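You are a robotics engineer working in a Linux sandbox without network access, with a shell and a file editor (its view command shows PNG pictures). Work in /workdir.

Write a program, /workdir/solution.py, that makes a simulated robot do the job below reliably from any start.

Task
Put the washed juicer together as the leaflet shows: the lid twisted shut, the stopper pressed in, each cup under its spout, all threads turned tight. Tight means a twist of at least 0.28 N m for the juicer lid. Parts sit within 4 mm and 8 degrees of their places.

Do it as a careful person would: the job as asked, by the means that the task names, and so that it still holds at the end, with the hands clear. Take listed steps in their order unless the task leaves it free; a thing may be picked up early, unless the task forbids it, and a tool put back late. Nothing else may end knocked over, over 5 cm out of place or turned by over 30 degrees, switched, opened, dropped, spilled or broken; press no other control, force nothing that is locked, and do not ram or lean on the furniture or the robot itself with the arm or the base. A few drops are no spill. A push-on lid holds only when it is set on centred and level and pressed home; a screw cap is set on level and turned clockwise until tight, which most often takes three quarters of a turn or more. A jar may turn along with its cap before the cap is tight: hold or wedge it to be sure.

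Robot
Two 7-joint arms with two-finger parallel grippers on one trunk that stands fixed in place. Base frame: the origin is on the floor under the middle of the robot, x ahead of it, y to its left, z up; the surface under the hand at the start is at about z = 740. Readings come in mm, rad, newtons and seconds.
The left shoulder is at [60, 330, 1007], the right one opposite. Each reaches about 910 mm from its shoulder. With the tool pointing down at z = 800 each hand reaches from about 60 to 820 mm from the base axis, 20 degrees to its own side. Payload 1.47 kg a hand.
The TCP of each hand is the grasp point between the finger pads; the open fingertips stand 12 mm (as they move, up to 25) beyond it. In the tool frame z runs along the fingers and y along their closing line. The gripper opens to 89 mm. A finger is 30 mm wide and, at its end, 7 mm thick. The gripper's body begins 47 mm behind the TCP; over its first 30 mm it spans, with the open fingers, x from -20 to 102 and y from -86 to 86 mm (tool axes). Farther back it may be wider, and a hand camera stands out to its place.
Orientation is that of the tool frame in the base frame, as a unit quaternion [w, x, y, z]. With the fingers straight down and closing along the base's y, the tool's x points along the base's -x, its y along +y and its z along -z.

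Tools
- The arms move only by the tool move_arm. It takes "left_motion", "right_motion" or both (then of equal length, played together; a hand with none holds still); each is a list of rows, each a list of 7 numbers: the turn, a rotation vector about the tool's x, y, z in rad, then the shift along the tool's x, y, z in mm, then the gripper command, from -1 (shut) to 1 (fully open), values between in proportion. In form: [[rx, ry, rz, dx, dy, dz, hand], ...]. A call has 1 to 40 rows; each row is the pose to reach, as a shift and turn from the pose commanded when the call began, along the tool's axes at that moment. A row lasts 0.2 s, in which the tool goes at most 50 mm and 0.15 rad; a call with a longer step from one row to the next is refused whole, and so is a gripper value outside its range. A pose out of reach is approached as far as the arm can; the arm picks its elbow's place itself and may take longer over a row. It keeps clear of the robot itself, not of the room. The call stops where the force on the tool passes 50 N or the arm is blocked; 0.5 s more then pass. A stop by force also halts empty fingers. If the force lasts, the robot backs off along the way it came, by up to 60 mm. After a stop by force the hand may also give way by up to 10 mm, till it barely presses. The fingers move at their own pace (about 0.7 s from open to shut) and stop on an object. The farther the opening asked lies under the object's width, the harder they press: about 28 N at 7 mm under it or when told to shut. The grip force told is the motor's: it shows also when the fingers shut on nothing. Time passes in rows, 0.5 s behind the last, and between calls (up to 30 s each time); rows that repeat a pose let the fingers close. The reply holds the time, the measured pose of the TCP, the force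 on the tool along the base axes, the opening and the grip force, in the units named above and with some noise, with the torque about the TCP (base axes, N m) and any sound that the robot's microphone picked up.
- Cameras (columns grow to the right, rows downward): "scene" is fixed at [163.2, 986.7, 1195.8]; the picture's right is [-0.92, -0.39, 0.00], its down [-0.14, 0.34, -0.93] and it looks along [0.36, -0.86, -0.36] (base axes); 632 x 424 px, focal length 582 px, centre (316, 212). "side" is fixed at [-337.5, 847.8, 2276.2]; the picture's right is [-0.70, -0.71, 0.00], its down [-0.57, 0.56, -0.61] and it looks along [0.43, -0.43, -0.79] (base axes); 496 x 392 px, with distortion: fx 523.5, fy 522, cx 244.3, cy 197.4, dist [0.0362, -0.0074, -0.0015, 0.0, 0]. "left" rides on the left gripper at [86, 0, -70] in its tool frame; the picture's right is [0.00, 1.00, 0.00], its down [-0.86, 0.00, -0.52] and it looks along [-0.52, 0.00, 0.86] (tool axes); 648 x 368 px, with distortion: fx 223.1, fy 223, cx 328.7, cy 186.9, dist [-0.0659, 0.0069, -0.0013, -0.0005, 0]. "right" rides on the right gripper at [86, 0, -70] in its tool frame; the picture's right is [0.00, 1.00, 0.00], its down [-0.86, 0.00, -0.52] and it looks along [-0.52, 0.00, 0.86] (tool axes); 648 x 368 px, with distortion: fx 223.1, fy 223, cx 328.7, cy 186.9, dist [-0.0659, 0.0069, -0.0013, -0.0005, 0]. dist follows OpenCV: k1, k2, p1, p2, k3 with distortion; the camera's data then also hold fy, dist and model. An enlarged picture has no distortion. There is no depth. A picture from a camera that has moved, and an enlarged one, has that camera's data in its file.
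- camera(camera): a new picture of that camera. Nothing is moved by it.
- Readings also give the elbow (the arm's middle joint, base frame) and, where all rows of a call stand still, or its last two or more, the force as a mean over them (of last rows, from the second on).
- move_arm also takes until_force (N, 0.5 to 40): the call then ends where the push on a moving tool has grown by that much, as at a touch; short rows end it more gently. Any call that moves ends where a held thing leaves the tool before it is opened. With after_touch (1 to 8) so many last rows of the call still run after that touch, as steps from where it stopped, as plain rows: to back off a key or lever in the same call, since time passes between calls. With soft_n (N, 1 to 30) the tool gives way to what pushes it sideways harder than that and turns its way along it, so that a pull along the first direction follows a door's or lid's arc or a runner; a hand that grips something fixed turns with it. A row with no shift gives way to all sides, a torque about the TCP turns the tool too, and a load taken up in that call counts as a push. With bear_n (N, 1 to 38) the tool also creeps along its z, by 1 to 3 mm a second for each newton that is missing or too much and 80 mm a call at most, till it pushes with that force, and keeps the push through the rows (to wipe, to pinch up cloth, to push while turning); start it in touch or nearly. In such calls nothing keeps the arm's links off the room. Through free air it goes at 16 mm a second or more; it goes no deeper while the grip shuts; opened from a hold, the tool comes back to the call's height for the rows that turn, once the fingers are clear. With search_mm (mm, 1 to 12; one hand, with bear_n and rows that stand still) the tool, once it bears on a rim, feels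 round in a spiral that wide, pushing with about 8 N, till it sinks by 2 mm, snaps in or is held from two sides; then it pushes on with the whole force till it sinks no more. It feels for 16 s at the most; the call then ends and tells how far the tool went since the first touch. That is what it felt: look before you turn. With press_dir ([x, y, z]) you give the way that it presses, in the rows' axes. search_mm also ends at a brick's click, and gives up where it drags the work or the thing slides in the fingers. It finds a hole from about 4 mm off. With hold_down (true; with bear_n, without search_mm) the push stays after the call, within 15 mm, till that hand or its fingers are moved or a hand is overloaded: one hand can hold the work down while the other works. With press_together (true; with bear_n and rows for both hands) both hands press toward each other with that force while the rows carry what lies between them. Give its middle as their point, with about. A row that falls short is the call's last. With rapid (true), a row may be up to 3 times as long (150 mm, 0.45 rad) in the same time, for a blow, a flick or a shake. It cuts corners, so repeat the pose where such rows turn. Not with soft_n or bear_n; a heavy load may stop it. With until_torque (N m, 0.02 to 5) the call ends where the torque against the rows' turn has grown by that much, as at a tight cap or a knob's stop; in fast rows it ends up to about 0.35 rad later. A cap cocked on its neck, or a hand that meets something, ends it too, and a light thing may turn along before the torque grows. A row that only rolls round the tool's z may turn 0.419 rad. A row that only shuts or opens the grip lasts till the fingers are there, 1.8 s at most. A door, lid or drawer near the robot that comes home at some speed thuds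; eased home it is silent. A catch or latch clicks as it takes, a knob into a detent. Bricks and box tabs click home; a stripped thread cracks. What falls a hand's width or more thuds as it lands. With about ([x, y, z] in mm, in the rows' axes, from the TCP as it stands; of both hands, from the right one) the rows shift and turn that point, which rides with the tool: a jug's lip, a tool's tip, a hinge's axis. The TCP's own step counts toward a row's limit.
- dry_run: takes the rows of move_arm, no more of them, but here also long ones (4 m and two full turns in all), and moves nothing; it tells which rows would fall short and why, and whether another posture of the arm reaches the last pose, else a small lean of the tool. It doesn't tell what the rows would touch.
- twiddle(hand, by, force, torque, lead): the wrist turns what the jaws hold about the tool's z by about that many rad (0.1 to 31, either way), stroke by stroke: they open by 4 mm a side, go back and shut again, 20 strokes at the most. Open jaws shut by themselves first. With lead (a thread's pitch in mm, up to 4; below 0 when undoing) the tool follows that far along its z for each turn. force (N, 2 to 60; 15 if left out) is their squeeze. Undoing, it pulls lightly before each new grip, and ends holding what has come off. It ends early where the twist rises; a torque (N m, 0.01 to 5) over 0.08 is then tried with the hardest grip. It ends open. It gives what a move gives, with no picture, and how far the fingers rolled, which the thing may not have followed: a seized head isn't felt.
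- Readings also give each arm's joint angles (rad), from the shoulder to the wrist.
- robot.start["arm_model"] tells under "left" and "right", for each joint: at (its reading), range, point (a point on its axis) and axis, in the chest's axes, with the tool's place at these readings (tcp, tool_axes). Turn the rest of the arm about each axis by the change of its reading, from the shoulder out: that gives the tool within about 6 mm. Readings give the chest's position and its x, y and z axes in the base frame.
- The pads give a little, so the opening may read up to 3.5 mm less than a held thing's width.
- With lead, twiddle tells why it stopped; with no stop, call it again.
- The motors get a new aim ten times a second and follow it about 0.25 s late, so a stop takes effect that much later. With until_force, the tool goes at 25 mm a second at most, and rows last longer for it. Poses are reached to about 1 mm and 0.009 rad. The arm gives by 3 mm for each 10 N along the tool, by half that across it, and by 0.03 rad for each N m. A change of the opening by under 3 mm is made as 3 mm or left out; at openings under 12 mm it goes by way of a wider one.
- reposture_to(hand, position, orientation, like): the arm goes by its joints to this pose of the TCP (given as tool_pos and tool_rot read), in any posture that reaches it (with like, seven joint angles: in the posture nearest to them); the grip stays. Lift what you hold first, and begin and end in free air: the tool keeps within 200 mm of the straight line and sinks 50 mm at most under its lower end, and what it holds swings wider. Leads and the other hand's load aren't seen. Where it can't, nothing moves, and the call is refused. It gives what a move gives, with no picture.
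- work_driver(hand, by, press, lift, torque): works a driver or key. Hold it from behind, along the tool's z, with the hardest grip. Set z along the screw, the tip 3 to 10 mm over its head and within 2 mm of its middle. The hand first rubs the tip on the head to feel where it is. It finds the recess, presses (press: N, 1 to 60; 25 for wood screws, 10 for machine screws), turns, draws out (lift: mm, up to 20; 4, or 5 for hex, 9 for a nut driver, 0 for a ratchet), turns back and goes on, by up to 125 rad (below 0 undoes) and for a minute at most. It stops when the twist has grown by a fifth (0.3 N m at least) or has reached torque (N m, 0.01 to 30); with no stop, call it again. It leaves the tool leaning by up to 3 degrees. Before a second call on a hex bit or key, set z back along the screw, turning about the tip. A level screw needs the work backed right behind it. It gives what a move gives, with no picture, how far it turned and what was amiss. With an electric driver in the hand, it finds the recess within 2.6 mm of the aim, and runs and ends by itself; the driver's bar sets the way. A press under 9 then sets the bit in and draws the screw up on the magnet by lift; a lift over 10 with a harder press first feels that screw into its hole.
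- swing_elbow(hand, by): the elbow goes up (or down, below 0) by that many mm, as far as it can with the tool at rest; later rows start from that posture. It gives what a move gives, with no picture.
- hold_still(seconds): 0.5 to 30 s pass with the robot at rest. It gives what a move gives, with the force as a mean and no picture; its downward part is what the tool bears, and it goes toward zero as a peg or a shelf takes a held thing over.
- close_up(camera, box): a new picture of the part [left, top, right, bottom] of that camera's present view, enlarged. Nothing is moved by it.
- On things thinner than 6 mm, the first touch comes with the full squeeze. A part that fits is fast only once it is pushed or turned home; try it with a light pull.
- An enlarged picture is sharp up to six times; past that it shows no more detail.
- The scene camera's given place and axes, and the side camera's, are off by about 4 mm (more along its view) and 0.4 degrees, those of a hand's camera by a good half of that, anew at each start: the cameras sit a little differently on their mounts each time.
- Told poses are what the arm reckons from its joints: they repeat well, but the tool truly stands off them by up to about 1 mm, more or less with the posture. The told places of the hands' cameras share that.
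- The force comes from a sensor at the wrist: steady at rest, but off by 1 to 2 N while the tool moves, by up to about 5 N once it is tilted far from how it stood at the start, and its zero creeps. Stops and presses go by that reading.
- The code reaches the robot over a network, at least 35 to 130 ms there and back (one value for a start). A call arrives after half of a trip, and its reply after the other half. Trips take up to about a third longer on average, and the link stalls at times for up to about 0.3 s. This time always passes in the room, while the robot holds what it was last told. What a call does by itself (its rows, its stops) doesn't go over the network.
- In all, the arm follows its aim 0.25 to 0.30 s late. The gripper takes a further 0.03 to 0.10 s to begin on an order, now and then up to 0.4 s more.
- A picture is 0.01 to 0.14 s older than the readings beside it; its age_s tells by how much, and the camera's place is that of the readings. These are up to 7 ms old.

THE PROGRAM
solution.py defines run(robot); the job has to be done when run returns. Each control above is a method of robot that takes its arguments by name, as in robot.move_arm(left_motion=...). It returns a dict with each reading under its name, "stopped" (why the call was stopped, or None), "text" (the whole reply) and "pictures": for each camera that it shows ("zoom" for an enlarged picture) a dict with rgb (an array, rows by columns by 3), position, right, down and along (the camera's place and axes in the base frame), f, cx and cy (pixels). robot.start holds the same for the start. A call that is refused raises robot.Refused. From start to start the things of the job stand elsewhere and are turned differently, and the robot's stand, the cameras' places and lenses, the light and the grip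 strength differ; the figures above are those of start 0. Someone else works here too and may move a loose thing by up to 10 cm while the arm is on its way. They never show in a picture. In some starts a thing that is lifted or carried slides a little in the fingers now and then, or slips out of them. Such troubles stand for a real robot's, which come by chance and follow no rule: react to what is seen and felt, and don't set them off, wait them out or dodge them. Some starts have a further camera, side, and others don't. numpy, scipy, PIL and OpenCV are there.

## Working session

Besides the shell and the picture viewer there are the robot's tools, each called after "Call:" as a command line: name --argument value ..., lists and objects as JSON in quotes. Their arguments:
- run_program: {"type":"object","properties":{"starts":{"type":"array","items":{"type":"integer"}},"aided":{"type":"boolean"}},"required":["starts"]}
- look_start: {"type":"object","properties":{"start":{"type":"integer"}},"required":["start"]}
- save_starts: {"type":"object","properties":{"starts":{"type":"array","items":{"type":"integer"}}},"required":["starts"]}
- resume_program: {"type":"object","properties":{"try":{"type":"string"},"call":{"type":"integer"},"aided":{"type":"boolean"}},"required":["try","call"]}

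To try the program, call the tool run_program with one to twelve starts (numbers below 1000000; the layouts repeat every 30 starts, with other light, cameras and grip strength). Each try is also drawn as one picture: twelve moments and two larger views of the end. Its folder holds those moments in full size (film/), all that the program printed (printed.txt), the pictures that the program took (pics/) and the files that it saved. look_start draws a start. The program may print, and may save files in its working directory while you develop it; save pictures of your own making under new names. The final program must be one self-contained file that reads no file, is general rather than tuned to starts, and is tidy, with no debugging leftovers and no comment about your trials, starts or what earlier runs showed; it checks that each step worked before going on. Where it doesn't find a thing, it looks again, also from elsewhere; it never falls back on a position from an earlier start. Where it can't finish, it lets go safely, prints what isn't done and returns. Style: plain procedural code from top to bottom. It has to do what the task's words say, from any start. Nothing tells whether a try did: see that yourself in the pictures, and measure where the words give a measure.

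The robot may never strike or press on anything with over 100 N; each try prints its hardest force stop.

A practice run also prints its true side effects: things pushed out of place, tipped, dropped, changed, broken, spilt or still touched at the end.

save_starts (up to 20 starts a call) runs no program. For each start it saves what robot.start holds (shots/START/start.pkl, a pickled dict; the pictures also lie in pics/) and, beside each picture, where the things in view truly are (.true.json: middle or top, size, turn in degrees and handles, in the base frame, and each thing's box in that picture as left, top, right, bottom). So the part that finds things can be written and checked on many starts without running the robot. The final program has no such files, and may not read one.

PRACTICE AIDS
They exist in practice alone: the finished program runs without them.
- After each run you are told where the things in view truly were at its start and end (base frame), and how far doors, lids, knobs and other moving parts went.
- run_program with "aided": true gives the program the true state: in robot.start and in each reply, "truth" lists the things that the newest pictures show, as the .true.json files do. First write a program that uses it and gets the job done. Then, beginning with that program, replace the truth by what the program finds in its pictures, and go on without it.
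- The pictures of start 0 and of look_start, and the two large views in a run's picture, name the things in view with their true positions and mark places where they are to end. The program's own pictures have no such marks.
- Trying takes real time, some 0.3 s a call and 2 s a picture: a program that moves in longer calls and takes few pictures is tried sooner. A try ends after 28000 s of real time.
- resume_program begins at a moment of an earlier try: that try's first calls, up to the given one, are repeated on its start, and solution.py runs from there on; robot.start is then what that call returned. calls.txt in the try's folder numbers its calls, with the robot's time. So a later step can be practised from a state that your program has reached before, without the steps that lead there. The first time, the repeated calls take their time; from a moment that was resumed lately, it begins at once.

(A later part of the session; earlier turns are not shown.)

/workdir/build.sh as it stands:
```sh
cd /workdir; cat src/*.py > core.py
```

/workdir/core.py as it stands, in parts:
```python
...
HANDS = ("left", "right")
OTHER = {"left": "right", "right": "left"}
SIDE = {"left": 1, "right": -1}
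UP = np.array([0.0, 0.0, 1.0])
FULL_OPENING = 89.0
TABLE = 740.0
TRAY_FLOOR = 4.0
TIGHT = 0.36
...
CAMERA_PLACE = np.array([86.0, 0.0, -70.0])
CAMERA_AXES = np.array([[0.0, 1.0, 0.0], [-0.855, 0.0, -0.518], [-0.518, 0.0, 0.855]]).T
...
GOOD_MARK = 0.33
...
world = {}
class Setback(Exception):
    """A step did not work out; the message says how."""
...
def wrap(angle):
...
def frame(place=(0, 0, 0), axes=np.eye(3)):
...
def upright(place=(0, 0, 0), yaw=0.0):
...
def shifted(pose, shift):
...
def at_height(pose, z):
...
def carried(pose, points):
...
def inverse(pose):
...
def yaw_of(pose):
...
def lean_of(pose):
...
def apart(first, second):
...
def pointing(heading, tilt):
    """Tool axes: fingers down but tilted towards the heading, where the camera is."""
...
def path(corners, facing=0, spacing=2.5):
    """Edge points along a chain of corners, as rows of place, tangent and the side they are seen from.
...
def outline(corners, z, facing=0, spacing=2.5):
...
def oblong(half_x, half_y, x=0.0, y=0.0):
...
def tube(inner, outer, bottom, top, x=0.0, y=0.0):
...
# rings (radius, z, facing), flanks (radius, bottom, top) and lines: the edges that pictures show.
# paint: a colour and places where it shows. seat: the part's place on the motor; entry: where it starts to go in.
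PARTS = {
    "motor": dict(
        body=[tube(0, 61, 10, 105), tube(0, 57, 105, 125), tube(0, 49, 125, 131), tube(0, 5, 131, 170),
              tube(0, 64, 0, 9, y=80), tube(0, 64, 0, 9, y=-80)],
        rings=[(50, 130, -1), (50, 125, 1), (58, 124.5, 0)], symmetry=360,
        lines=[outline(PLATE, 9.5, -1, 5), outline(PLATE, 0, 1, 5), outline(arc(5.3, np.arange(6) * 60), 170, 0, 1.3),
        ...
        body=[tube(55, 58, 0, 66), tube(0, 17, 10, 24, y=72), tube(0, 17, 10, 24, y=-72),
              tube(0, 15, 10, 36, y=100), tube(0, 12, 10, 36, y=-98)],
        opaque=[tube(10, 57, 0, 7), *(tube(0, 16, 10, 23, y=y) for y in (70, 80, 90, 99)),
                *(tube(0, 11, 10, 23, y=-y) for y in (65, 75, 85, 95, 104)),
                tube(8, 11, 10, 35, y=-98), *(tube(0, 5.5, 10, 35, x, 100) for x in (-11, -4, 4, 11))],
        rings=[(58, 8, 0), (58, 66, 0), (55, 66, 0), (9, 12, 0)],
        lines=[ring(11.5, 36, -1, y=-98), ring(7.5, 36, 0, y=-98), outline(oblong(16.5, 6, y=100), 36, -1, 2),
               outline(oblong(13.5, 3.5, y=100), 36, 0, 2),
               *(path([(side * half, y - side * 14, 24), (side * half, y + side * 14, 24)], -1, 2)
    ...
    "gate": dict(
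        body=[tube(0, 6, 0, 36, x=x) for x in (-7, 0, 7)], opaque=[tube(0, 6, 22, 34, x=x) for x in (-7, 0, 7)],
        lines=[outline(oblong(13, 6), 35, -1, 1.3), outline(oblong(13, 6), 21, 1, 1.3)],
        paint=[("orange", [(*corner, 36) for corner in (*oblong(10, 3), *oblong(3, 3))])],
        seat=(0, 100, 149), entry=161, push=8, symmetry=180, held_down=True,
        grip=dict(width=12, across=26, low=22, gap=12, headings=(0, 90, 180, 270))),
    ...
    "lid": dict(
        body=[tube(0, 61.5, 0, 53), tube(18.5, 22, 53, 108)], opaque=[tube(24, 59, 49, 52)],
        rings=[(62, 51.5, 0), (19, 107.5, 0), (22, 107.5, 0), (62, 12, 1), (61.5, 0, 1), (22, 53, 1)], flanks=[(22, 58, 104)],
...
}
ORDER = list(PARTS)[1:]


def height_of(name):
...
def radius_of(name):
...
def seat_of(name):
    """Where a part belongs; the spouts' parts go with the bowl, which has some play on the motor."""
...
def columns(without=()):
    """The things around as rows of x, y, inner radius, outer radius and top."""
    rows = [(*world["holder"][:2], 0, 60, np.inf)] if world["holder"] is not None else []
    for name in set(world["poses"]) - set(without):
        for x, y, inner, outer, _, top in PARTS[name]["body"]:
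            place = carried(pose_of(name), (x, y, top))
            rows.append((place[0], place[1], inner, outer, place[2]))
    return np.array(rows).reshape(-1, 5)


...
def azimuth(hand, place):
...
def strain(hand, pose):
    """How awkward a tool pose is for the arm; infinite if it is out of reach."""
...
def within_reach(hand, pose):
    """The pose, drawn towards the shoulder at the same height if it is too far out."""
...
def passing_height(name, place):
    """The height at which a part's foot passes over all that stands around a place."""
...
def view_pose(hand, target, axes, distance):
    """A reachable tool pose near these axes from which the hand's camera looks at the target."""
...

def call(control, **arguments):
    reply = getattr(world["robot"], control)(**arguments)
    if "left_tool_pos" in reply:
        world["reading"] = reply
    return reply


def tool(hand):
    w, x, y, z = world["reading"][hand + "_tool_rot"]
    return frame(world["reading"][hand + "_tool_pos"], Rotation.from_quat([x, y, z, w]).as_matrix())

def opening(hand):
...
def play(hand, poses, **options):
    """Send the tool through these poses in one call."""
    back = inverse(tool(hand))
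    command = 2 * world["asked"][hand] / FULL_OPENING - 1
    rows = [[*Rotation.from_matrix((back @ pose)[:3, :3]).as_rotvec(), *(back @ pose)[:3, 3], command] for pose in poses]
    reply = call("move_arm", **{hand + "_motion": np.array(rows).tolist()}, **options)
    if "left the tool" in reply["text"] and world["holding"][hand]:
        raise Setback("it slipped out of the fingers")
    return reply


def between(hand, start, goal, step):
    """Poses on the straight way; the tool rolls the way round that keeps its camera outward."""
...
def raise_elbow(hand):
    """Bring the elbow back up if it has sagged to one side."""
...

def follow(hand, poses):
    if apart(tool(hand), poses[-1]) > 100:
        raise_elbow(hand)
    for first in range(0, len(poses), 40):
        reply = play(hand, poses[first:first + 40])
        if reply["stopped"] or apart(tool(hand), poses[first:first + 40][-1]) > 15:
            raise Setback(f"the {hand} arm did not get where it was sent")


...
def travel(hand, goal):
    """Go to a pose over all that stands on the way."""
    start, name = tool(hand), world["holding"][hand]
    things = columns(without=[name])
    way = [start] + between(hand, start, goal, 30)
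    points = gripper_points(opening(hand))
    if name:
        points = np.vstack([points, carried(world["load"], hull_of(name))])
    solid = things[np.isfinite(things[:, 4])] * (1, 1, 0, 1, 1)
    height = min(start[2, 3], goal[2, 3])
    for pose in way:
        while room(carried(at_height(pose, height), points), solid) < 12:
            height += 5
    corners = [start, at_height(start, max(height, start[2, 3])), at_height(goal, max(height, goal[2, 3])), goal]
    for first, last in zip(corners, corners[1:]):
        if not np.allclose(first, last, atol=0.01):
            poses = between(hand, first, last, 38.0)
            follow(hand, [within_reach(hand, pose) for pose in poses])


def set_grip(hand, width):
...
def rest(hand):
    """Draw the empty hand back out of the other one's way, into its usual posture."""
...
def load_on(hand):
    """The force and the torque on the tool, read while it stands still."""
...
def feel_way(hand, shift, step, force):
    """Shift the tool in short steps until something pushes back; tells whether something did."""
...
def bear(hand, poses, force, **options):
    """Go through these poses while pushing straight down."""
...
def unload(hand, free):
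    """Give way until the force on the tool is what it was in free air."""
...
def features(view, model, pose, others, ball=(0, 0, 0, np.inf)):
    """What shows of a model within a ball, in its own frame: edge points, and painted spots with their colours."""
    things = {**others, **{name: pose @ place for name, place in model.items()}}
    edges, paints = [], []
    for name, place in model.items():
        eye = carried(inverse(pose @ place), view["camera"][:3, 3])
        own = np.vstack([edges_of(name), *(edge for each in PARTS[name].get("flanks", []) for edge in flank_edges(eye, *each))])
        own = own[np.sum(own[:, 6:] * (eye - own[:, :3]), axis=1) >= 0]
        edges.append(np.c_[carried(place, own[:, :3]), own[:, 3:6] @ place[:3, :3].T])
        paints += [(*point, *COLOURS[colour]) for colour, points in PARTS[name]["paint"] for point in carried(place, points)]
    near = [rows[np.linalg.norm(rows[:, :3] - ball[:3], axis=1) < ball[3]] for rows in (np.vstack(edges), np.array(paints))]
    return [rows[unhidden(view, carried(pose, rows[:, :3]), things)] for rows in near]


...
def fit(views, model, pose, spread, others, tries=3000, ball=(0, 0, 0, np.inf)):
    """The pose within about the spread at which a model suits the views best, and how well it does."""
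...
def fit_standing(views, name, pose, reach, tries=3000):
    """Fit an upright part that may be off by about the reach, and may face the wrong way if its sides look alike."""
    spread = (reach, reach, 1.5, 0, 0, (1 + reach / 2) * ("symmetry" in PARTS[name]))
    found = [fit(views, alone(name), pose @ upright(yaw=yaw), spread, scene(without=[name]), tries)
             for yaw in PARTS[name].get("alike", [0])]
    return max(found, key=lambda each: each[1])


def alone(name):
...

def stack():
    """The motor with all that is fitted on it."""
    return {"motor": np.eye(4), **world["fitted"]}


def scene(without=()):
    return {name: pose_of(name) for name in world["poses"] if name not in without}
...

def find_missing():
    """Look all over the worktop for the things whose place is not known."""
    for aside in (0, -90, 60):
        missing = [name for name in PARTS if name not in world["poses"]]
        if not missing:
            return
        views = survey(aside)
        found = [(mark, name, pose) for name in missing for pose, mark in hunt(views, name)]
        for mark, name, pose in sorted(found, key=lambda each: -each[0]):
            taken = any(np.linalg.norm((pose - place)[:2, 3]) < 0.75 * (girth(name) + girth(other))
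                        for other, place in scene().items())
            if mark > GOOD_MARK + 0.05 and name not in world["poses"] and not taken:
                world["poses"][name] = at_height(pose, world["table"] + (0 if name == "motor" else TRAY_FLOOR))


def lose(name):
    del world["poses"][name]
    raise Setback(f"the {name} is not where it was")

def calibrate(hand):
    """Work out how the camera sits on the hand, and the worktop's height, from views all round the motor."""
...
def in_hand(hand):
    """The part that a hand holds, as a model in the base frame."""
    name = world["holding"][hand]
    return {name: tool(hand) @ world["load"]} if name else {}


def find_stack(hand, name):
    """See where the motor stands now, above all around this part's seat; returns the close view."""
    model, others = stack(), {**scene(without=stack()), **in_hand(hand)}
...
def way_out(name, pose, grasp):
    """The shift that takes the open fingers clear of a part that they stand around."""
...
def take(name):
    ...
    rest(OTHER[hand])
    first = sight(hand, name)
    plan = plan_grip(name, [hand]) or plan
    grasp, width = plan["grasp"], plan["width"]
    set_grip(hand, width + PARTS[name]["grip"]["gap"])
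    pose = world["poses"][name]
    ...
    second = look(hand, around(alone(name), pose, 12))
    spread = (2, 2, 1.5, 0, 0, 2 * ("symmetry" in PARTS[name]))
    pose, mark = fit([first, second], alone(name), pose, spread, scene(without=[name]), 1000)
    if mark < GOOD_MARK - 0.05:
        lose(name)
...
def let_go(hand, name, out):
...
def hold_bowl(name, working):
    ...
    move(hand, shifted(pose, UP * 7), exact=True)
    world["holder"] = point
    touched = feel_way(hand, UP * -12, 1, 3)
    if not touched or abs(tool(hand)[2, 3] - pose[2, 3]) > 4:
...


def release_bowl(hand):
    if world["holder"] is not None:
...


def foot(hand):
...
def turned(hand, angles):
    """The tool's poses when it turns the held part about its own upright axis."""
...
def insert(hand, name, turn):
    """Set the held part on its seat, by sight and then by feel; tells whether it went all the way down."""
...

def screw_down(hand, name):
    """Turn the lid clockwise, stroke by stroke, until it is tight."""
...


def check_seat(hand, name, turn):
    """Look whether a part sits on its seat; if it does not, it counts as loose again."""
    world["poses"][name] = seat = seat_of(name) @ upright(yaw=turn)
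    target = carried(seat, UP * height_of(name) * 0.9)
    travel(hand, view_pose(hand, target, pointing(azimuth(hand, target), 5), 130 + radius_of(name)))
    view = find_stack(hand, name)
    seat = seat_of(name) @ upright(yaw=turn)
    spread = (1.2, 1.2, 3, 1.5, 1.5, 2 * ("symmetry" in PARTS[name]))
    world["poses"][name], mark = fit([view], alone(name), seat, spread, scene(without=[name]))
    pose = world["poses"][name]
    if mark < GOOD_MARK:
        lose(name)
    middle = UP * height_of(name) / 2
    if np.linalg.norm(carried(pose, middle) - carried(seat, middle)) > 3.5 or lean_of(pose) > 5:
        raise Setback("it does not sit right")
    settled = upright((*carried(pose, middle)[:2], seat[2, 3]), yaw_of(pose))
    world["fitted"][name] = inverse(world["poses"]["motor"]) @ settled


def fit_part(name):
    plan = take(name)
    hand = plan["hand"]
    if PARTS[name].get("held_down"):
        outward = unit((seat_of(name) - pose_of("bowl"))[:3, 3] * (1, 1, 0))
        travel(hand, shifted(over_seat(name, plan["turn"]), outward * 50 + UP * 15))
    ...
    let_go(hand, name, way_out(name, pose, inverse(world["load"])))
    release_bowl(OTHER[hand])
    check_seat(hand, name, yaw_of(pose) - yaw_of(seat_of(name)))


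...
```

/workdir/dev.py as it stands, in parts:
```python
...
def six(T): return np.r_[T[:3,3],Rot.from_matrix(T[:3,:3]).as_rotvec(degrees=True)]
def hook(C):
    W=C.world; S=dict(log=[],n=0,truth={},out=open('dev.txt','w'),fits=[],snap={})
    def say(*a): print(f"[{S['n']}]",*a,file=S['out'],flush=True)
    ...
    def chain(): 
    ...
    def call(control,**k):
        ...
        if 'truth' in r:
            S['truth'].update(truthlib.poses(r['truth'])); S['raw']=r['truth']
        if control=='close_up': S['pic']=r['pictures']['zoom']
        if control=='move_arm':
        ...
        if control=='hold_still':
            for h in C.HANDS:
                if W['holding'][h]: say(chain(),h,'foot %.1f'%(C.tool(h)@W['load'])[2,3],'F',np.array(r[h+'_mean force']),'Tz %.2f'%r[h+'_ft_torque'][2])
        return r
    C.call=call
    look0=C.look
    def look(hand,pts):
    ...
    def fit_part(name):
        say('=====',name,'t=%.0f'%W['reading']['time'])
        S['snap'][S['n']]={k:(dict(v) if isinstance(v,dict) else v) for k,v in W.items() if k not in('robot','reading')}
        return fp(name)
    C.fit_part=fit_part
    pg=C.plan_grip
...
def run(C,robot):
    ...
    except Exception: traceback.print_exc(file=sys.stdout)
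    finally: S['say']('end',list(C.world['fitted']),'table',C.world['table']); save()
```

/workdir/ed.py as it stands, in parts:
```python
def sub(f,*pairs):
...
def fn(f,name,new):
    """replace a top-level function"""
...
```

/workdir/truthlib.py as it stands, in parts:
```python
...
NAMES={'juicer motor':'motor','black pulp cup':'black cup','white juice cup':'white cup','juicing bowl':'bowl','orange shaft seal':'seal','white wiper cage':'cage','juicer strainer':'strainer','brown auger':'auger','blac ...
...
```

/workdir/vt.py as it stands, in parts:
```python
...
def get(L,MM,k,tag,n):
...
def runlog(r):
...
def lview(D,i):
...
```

View /workdir/m.png

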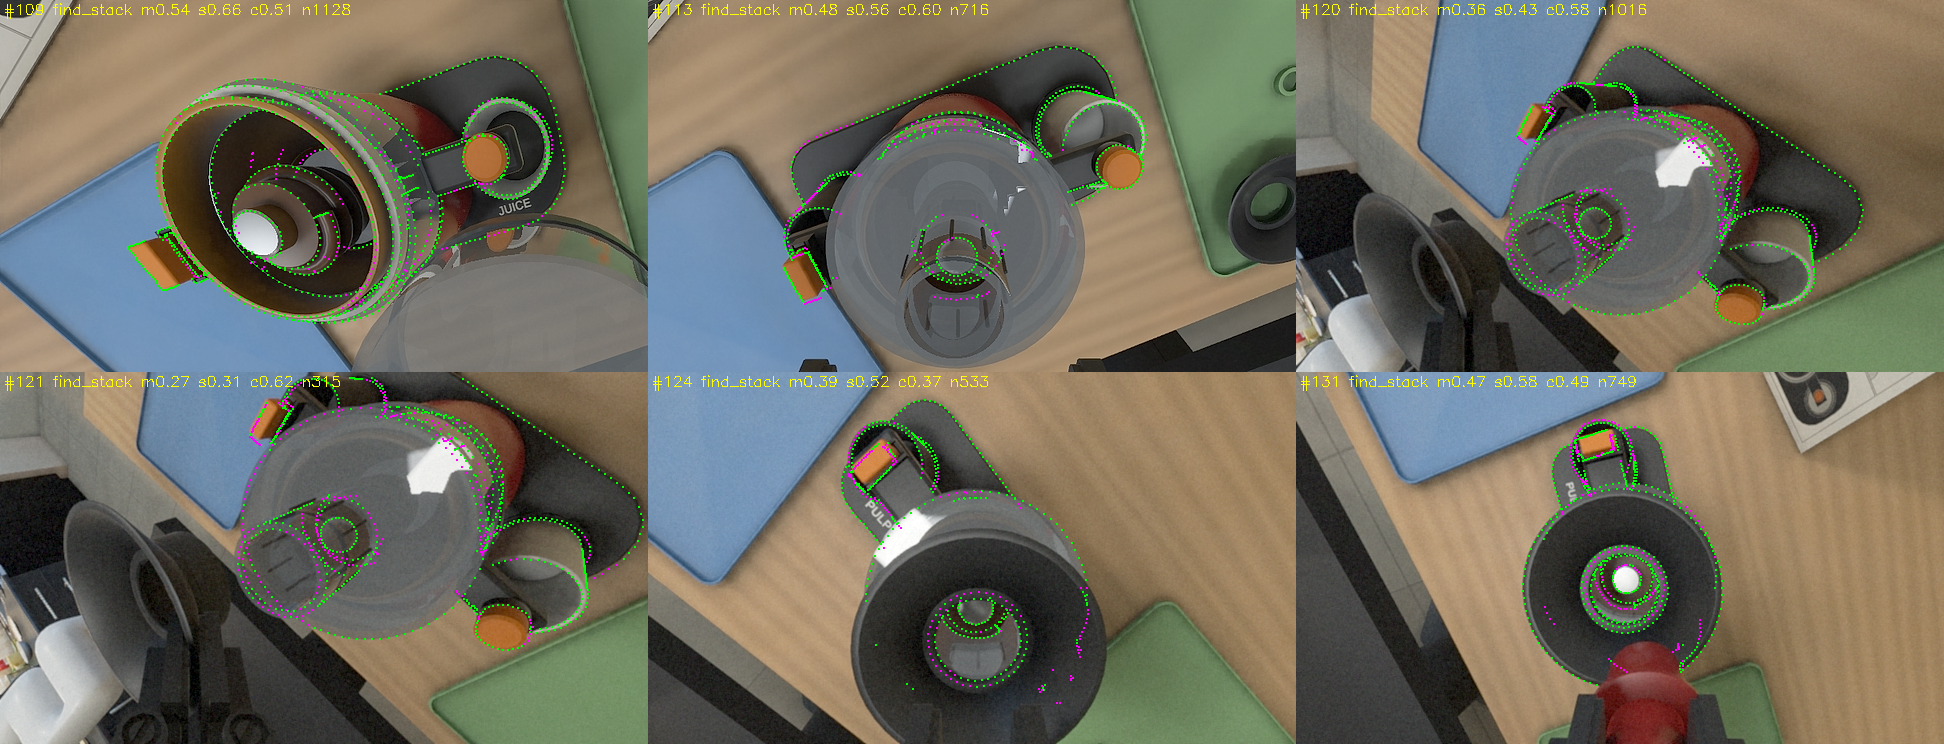

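```bash
cd /workdir; cat > e1.py <<'E'
from ed import *
# ---- parts
sub('b',"tube(0, 15, 10, 36, y=100), tube(0, 12","tube(0, 15, 10, 36, y=99), tube(0, 12",
 "*(tube(0, 5.5, 10, 35, x, 100) for x in (-11, -4, 4, 11))]","*(tube(0, 5.5, 10, 35, x, 99) for x in (-11, -4, 4, 11))]",
 """outline(oblong(16.5, 6, y=100), 36, -1, 2),
               outline(oblong(13.5, 3.5, y=100), 36, 0, 2),""","""outline(oblong(16.7, 6.3, y=99), 36, -1, 2),
               outline(oblong(14.7, 4.5, y=99), 36, 0, 2),""",
 """        body=[tube(0, 6, 0, 36, x=x) for x in (-7, 0, 7)], opaque=[tube(0, 6, 22, 34, x=x) for x in (-7, 0, 7)],
        lines=[outline(oblong(13, 6), 35, -1, 1.3), outline(oblong(13, 6), 21, 1, 1.3)],""",
 """        body=[tube(0, 6, 0, 36, x=x) for x in (-7, 0, 7)], opaque=[tube(0, 6, 22, 34, x=x) for x in (-7, 0, 7)],
        lines=[outline(oblong(12.6, 5.6), 35.3, -1, 1.3), outline(oblong(12.6, 5.6), 22.7, 1, 1.3),
               outline(oblong(12.8, 2.8), 0.3, 1, 1.3),
               *(path([(x, y, 1), (x, y, 21)], 0, 2) for x, y in oblong(12.8, 2.8))], cradle=13,""",
 "seat=(0, 100, 149)","seat=(0, 99, 149)",
 "opaque=[tube(24, 59, 49, 52)]","opaque=[tube(24, 59, 49, 52), tube(58, 61, 2, 50)]",
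 """    rows = [(*world["holder"][:2], 0, 60, np.inf)] if world["holder"] is not None else []""",
 """    rows = [(*point[:2], 0, 60, np.inf) for point in world["pressing"].values()]""",
 "# paint: a colour and places where it shows. seat:","# cradle: how much of it the tray's holder hides. paint: a colour and places where it shows.\n# seat:")
sub('e',"""        own = own[np.sum(own[:, 6:] * (eye - own[:, :3]), axis=1) >= 0]
""","""        own = own[np.sum(own[:, 6:] * (eye - own[:, :3]), axis=1) >= 0]
        own = own[carried(pose @ place, own[:, :3])[:, 2] > world["table"] + PARTS[name].get("cradle", -np.inf)]
""","spread = (reach, reach, 1.5, 0, 0,","spread = (reach, reach, 1.0, 0, 0,")
fn('e','stack','''
def stack():
    """The motor with all that is fitted on it and is not hidden by the lid."""
    hidden = UNDER_LID if "lid" in world["fitted"] else ()
    return {"motor": np.eye(4), **{name: place for name, place in world["fitted"].items() if name not in hidden}}
''')
sub('b','ORDER = list(PARTS)[1:]','ORDER = list(PARTS)[1:]\nUNDER_LID = ("seal", "cage", "strainer", "auger")')
# ---- moving
fn('d','call','''
def call(control, **arguments):
    try:
        reply = getattr(world["robot"], control)(**arguments)
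    except world["robot"].Refused as refusal:
        raise Setback(f"{control} was refused: {refusal}") from refusal
    if "left_tool_pos" in reply:
        world["reading"] = reply
    return reply
''')
sub('d','''    if "left the tool" in reply["text"] and world["holding"][hand]:
        raise Setback("it slipped out of the fingers")
''','''    name = world["holding"][hand]
    if name and ("left the tool" in reply["text"] or opening(hand) < world["asked"][hand] + 1):
        world["holding"][hand] = None
        del world["poses"][name]
        raise Setback("it slipped out of the fingers")
''')
fn('d','follow','''
def follow(hand, poses):
    for first in range(0, len(poses), 40):
        reply = play(hand, poses[first:first + 40])
        if reply["stopped"] or apart(tool(hand), poses[first:first + 40][-1]) > 15:
            raise Setback(f"the {hand} arm did not get where it was sent")
''')
sub('d','''            poses = between(hand, first, last, 38.0)
            follow(hand, [within_reach(hand, pose) for pose in poses])
''','''            poses = [within_reach(hand, pose) for pose in between(hand, first, last, 38.0)]
            for done in range(0, len(poses), 5):
                if len(poses) > 3:
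                    raise_elbow(hand)
                follow(hand, poses[done:done + 5])
''','"""Go to a pose over all that stands on the way."""','"""Go to a pose over all that stands on the way, keeping the elbow up."""')
# ---- job
sub('g','spread = (2, 2, 1.5, 0, 0,','spread = (2, 2, 1.0, 0, 0,','''    world["holder"] = point
''','''    world["pressing"][hand] = point
''')
fn('g','release_bowl','''
def release_bowl():
    """Lift the hand that holds the bowl down, if one does; its aim lies well below where it stands."""
    for hand in list(world["pressing"]):
        del world["pressing"][hand]
        play(hand, [shifted(tool(hand), UP * rise) for rise in (20, 40, 60)])
        rest(hand)
''')
fn('g','screw_down','''
def twist_on(hand, slack):
    """The torque in N m about the held part's upright axis, beyond that of the slack reading."""
    force, torque = np.subtract(load_on(hand), slack)
    lever = (tool(hand) - tool(hand) @ world["load"])[:3, 3] / 1000
    return (torque + np.cross(lever, force))[2]


def reachable_turn(hand, angles):
    return list(itertools.takewhile(lambda pose: strain(hand, pose) < 12, turned(hand, angles)))


def regrip(hand, free, sense):
    """Open the fingers, turn them as far as they go round the held part in this sense, and grip again."""
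    name, width = world["holding"][hand], opening(hand)
    unload(hand, free)
    world["holding"][hand] = None
    set_grip(hand, width + 12)
    follow(hand, reachable_turn(hand, sense * np.arange(1, 15) * 7.5))
    set_grip(hand, width - 8)
    world["holding"][hand] = name


def tighten(hand, slack):
    """Turn on in small steps from where the thread has begun to bind; tells whether the twist got tight."""
    for _ in range(16):
        twist = twist_on(hand, slack)
        if twist >= TIGHT:
            return True
        play(hand, turned(hand, [-np.clip(2.0 * (TIGHT - twist), 0.25, 0.7)]))
    return False


def screw_down(hand, name):
    """Turn the lid clockwise, stroke by stroke, until it is tight; if it binds too high, undo it again."""
    total, slack = 0.0, load_on(hand)
    for _ in range(10):
        poses, before = reachable_turn(hand, -np.arange(1, 81) * 1.3), yaw_of(tool(hand))
        bound = any(bear(hand, reachable_turn(hand, -np.arange(1, 41) * 1.3), PARTS[name]["push"], until_torque=0.15)["stopped"]
                    for _ in range(len(poses) // 40))
        tight = bound and tighten(hand, slack)
        total += wrap(before - yaw_of(tool(hand)))
        if tight:
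            break
        regrip(hand, slack[0], 1)
    unload(hand, slack[0])
    if tight and foot(hand) < seat_of(name)[2, 3] + 2.5:
        return True
    return False
''')
fn('g','check_seat','''
def check_seat(hand, name, turn):
    """Look whether a part sits on its seat, from several sides if need be; if it does not, it counts as loose again."""
    spread = (1.2, 1.2, 3, 1.5, 1.5, 2 * ("symmetry" in PARTS[name]))
    middle, seen = UP * height_of(name) / 2, None
    for aside, tilt in ((0, 5), (-50, 20), (50, 20)):
        world["poses"][name] = seat = seat_of(name) @ upright(yaw=turn)
        target = carried(seat, UP * height_of(name) * 0.9)
        travel(hand, view_pose(hand, target, pointing(azimuth(hand, target) + aside, tilt), 130 + radius_of(name)))
        view = find_stack(hand, name)
        seat = seat_of(name) @ upright(yaw=turn)
        pose, mark = fit([view], alone(name), seat, spread, scene(without=[name]))
        if mark < GOOD_MARK:
            continue
        seen = pose
        if np.linalg.norm(carried(pose, middle) - carried(seat, middle)) < 3.5 and lean_of(pose) < 5:
            settled = upright((*carried(pose, middle)[:2], seat[2, 3]), yaw_of(pose))
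            world["fitted"][name] = inverse(world["poses"]["motor"]) @ settled
            return
    if seen is None:
        lose(name)
    world["poses"][name] = seen
    raise Setback("it does not sit right")
''')
sub('g','    release_bowl(OTHER[hand])\n','    release_bowl()\n')
fn('g','run','''
def put_back(hand):
    """Set the part that is still in the fingers down where it was taken from."""
    name = world["holding"][hand]
    pose = world["poses"][name]
    travel(hand, at_height(pose, passing_height(name, pose[:3, 3])) @ inverse(world["load"]))
    feel_way(hand, UP * (pose[2, 3] - 8 - foot(hand)), 2, 3)
    world["poses"][name] = pose = tool(hand) @ world["load"]
    let_go(hand, name, way_out(name, pose, inverse(world["load"])))


def clear_hands():
    """Bring both hands back to rest, empty and open."""
    for hand in HANDS:
        if world["holding"][hand]:
            put_back(hand)
    release_bowl()
    for hand in HANDS:
        rest(hand)
        set_grip(hand, FULL_OPENING)


def do_part(name):
    """Fit one part, starting afresh after each setback; tells whether it is done."""
    for attempt in range(6):
        try:
            if attempt:
                clear_hands()
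            find_missing(["motor", name])
            for hand in HANDS:
                if hand not in world["heights"]:
                    calibrate(hand)
            fit_part(name)
            return True
        except Setback as setback:
            print(f"{name}: {setback}")
    return False


def run(robot):
    world.clear()
    world.update(robot=robot, reading=robot.start, lens=robot.start["pictures"], table=TABLE, heights={}, worktop={},
                 mount=dict.fromkeys(HANDS, frame(CAMERA_PLACE, CAMERA_AXES)), poses={}, fitted={}, load=None, pressing={},
                 asked=dict.fromkeys(HANDS, FULL_OPENING), holding=dict.fromkeys(HANDS))
    for hand in HANDS:
        rest(hand)
    for name in ORDER:
        if not do_part(name):
            break
    clear_hands()
    missing = [name for name in ORDER if name not in world["fitted"]]
    print("Not done: " + ", ".join(missing) if missing else "The juicer is put together.")
''')
sub('f','''def find_missing():
    """Look all over the worktop for the things whose place is not known."""
''','''def find_missing(needed):
    """Look all over the worktop for the things whose place is not known; the needed ones have to be found."""
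''','''                world["poses"][name] = at_height(pose, world["table"] + (0 if name == "motor" else TRAY_FLOOR))

''','''                world["poses"][name] = at_height(pose, world["table"] + (0 if name == "motor" else TRAY_FLOOR))
    for name in needed:
        if name not in world["poses"]:
            raise Setback(f"the {name} was not found")

''')
E
python e1.py; sh build.sh; python - <<'E'
import re
s=open('/workdir/dev.py').read()
s=s.replace("""            S['truth'].update(truthlib.poses(r['truth'])); S['raw']=r['truth']
""","""            new=truthlib.poses(r['truth']); cur=S.get('cur')
            for t in r['truth']:
                n=truthlib.NAMES.get(t['name'])
                if n and n in S['truth'] and not(n==cur and S.get('taken')):
                    d=(new[n]-S['truth'][n])[:3,3]
                    if np.linalg.norm(d)>4: say('MOVED',n,d,'to',new[n][:3,3],'tilt',t['tilt'],'last seen at call',S['seen'].get(n),'during',cur,chain())
                if n: S['seen'][n]=S['n']
                if n and t['tilt']>12 and S['tilt'].get(n)!=t['tilt']: S['tilt'][n]=t['tilt']; say('TILTED',t)
            S['truth'].update(new); S['raw']=r['truth']
            if any(W['holding'].values()): S['taken']=True
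""").replace("fits=[],snap={})","fits=[],snap={},seen={},tilt={})")
s=s.replace("""        say('=====',name,'t=%.0f'%W['reading']['time'])
""","""        say('=====',name,'t=%.0f'%W['reading']['time']); S['cur']=name; S['taken']=False
""")
s=s.replace("""        return fp(name)
""","""        try: return fp(name)
        except C.Setback as e: say('SETBACK',name,e); raise
""")
s=s.replace("""    C.call=call
""","""        for h in C.HANDS:
            if h+'_elbow' in r: S['elbow'][h]=max(S['elbow'][h],(r[h+'_elbow'][1]*C.SIDE[h] if S['n']>4 else 0,S['n']))
        return r
    C.call=call
""").replace("""'Tz %.2f'%r[h+'_ft_torque'][2])
        return r
""","""'Tz %.2f'%r[h+'_ft_torque'][2])
""").replace("seen={},","seen={},elbow=dict(left=(0,0),right=(0,0)),").replace("'table',C.world['table'])","'table',C.world['table'],'elbow',S['elbow'])")
open('/workdir/dev.py','w').write(s)
E
cat > solution.py <<'E'
import sys; sys.path.insert(0,'/workdir')
import core, dev
def run(robot): dev.run(core, robot)
E
cp solution.py stub.py; sed -n 14,45p dev.py
cat > t7.py <<'E'
from vt import *
import sys
def refit(r,sel):
    D=runlog(r); C.world['fitted']={}
    for i,f in enumerate(D['fits']):
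        if sel(f):
            vs=[lview(D,j) for j in f['ids']]
            F,m=C.fit(vs,f['model'],f['pose'],f['spread'],f['others'],*f['a'])
            n=list(f['model'])[0]; T=D['log'][f['ids'][-1]]['truth'].get(n); P=F@f['model'][n]; mid=C.carried(P,C.UP*C.height_of(n)/2)
            print(r,i,f['who'],n,'%.2f->%.2f'%(f['mark'],m),six(C.inverse(f['pose'])@F).round(1),(np.r_[mid[:2],P[2,3]]-T[:3,3]).round(1))
if __name__=='__main__':
  for r in ('017_start0','017_start9','017_start28'):
    c=[0]
    def sel(f):
        ok=list(f['model'])==['gate']; c[0]+=ok; return ok and c[0]<=(4 if r[-1]=='9' else 7)
    refit(r,sel)
E
python t7.py
```

```text
        while f and len(o)<3:
            if f.f_code.co_name not in('play','call','<genexpr>','wrapped','fit','look','<lambda>'): o.append(f.f_code.co_name)
            f=f.f_back
        return '<'.join(o)
    call0=C.call
    def call(control,**k):
        r=call0(control,**k); S['n']+=1
        if 'truth' in r:
            new=truthlib.poses(r['truth']); cur=S.get('cur')
            for t in r['truth']:
                n=truthlib.NAMES.get(t['name'])
                if n and n in S['truth'] and not(n==cur and S.get('taken')):
                    d=(new[n]-S['truth'][n])[:3,3]
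                    if np.linalg.norm(d)>4: say('MOVED',n,d,'to',new[n][:3,3],'tilt',t['tilt'],'last seen at call',S['seen'].get(n),'during',cur,chain())
                if n: S['seen'][n]=S['n']
                if n and t['tilt']>12 and S['tilt'].get(n)!=t['tilt']: S['tilt'][n]=t['tilt']; say('TILTED',t)
            S['truth'].update(new); S['raw']=r['truth']
            if any(W['holding'].values()): S['taken']=True
        if control=='close_up': S['pic']=r['pictures']['zoom']
        if control=='move_arm':
            h='left' if 'left_motion' in k else 'right'
            txt=[l for l in r['text'].split('\n') if any(w in l for w in('stopped','heard','reach','went','sank','left the','leant','felt','slid','drag','short','block'))]
            if len(k)>1 or txt:
                n=W['holding'][h]; ft=(C.tool(h)@W['load'])[2,3] if n else C.tool(h)[2,3]
                say(chain(),h,{a:b for a,b in k.items() if 'motion' not in a and a!='press_dir'},'foot' if n else 'tcp','%.1f'%ft,'F',np.array(r[h+'_force']),'Tz %.2f'%r[h+'_ft_torque'][2],'op %.1f'%r[h+'_opening'],' / '.join(t.replace('the force on the tool changed by as much as was asked','touch').replace("; the commanded pose now lies on the row's line, as far along as the hand has come",'')[:260] for t in txt))
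        if control=='hold_still':
            for h in C.HANDS:
                if W['holding'][h]: say(chain(),h,'foot %.1f'%(C.tool(h)@W['load'])[2,3],'F',np.array(r[h+'_mean force']),'Tz %.2f'%r[h+'_ft_torque'][2])
        for h in C.HANDS:
            if h+'_elbow' in r: S['elbow'][h]=max(S['elbow'][h],(r[h+'_elbow'][1]*C.SIDE[h] if S['n']>4 else 0,S['n']))
        return r
    C.call=call
017_start0 60 sight gate 0.70->0.56 [ 5.9 -2.1  0.4  0.   0.   0.8] [ 1.  -0.3  0.1]
017_start0 61 take gate 0.65->0.57 [-0.2  0.2 -0.6  0.   0.   0.1] [ 1.   0.4 -1.4]
017_start0 62 check_load gate 0.33->0.47 [-0.1  0.4 -0.2 -0.  -0.3  0. ] [-0.   0.5 -1.5]
017_start0 63 check_load gate 0.34->0.48 [ 1.9  0.5 -1.9 -0.  -1.1  0. ] [0.9 0.3 0.6]
017_start0 66 check_load gate 0.43->0.49 [ 0.4  0.3 -0.1 -0.   0.2  0. ] [-0.3  0.9 -1.3]
017_start0 67 check_load gate 0.40->0.52 [ 3.5  0.4 -2.3 -0.  -1.3 -0. ] [1.2 0.6 1.6]
017_start0 70 check_seat gate 0.65->0.57 [ 0.4 -1.2  0.5 -0.2  0.4 -0.8] [ 0.5 -0.3  0.2]
017_start9 60 sight gate 0.77->0.76 [-1.3 -1.9  0.5  0.   0.   0.7] [-0.5 -0.7  0.7]
017_start9 61 take gate 0.72->0.66 [-0.  -0.3  1.1  0.   0.   0. ] [-0.9 -1.2  1. ]
017_start9 62 check_load gate 0.36->0.51 [ 0.5  0.   0.5 -0.  -0.8  0. ] [ 0.1 -0.4  1.2]
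017_start9 63 check_load gate 0.72->0.57 [ 2.3 -0.1 -6.6 -0.  15.3  0. ] [ 0.1 -8.1 10.6]
017_start28 60 sight gate 0.73->0.63 [-1.8 -3.  -0.   0.   0.  -0.7] [-1.3  0.1  0.6]
017_start28 61 take gate 0.62->0.56 [-0.2  0.3  0.7  0.   0.  -0. ] [-1.1 -0.1  1.6]
017_start28 62 check_load gate 0.35->0.43 [ 0.2  0.3 -0.2 -0.  -0.   0. ] [-0.5 -0.9  1.8]
017_start28 63 check_load gate 0.00->0.44 [ 2.3  0.3 -1.9 -0.  -1.1  0. ] [ 0.7 -0.8  3.9]
017_start28 66 check_load gate 0.50->0.56 [ 0.4  0.1 -0.2 -0.   0.3  0. ] [-0.3 -1.3  1.5]
017_start28 67 check_load gate 0.49->0.58 [ 3.2  0.2 -2.2 -0.  -1.2  0. ] [ 1.2 -1.2  4. ]
017_start28 68 sight gate 0.85->0.71 [ 1.9 -0.7  0.7  0.   0.  -1. ] [ 0.1 -0.4  2.4]
```

```bash
cd /workdir; cat > e1.py <<'E'
from ed import *
fn('g','regrip','''
def stroke(hand, sense, free):
    """The poses of the next stroke that turns the held part; takes a new grip first if the wrist is at its end."""
    angles = sense * np.arange(1, 41) * 1.3
    if len(reachable_turn(hand, angles)) < 15:
        name, width = world["holding"][hand], opening(hand)
        world["holding"][hand] = None
        set_grip(hand, width + 12)
        follow(hand, reachable_turn(hand, -sense * np.arange(1, 17) * 7.5))
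        set_grip(hand, width - 8)
        world["holding"][hand] = name
        unload(hand, free)
    return reachable_turn(hand, angles) or [tool(hand)]
''')
fn('g','screw_down','''
def screw_down(hand, name):
    """Turn the lid clockwise until it is tight, and tell whether that worked; if not, undo it again."""
    slack, total = load_on(hand), 0.0
    for _ in range(14):
        poses, before = stroke(hand, -1, slack[0]), yaw_of(tool(hand))
        tight = bear(hand, poses, PARTS[name]["push"], until_torque=0.15)["stopped"] and tighten(hand, slack)
        total += wrap(before - yaw_of(tool(hand)))
        unload(hand, slack[0])
        if tight and foot(hand) < seat_of(name)[2, 3] + 2.5:
            return True
        if tight:
            break
    for _ in range(int(min(total, 200) / 40) + 1):
        follow(hand, stroke(hand, 1, slack[0]))
        unload(hand, slack[0])
    return False
''')
E
python e1.py; sh build.sh; python -c "import core"
```

```text
(no output)
```

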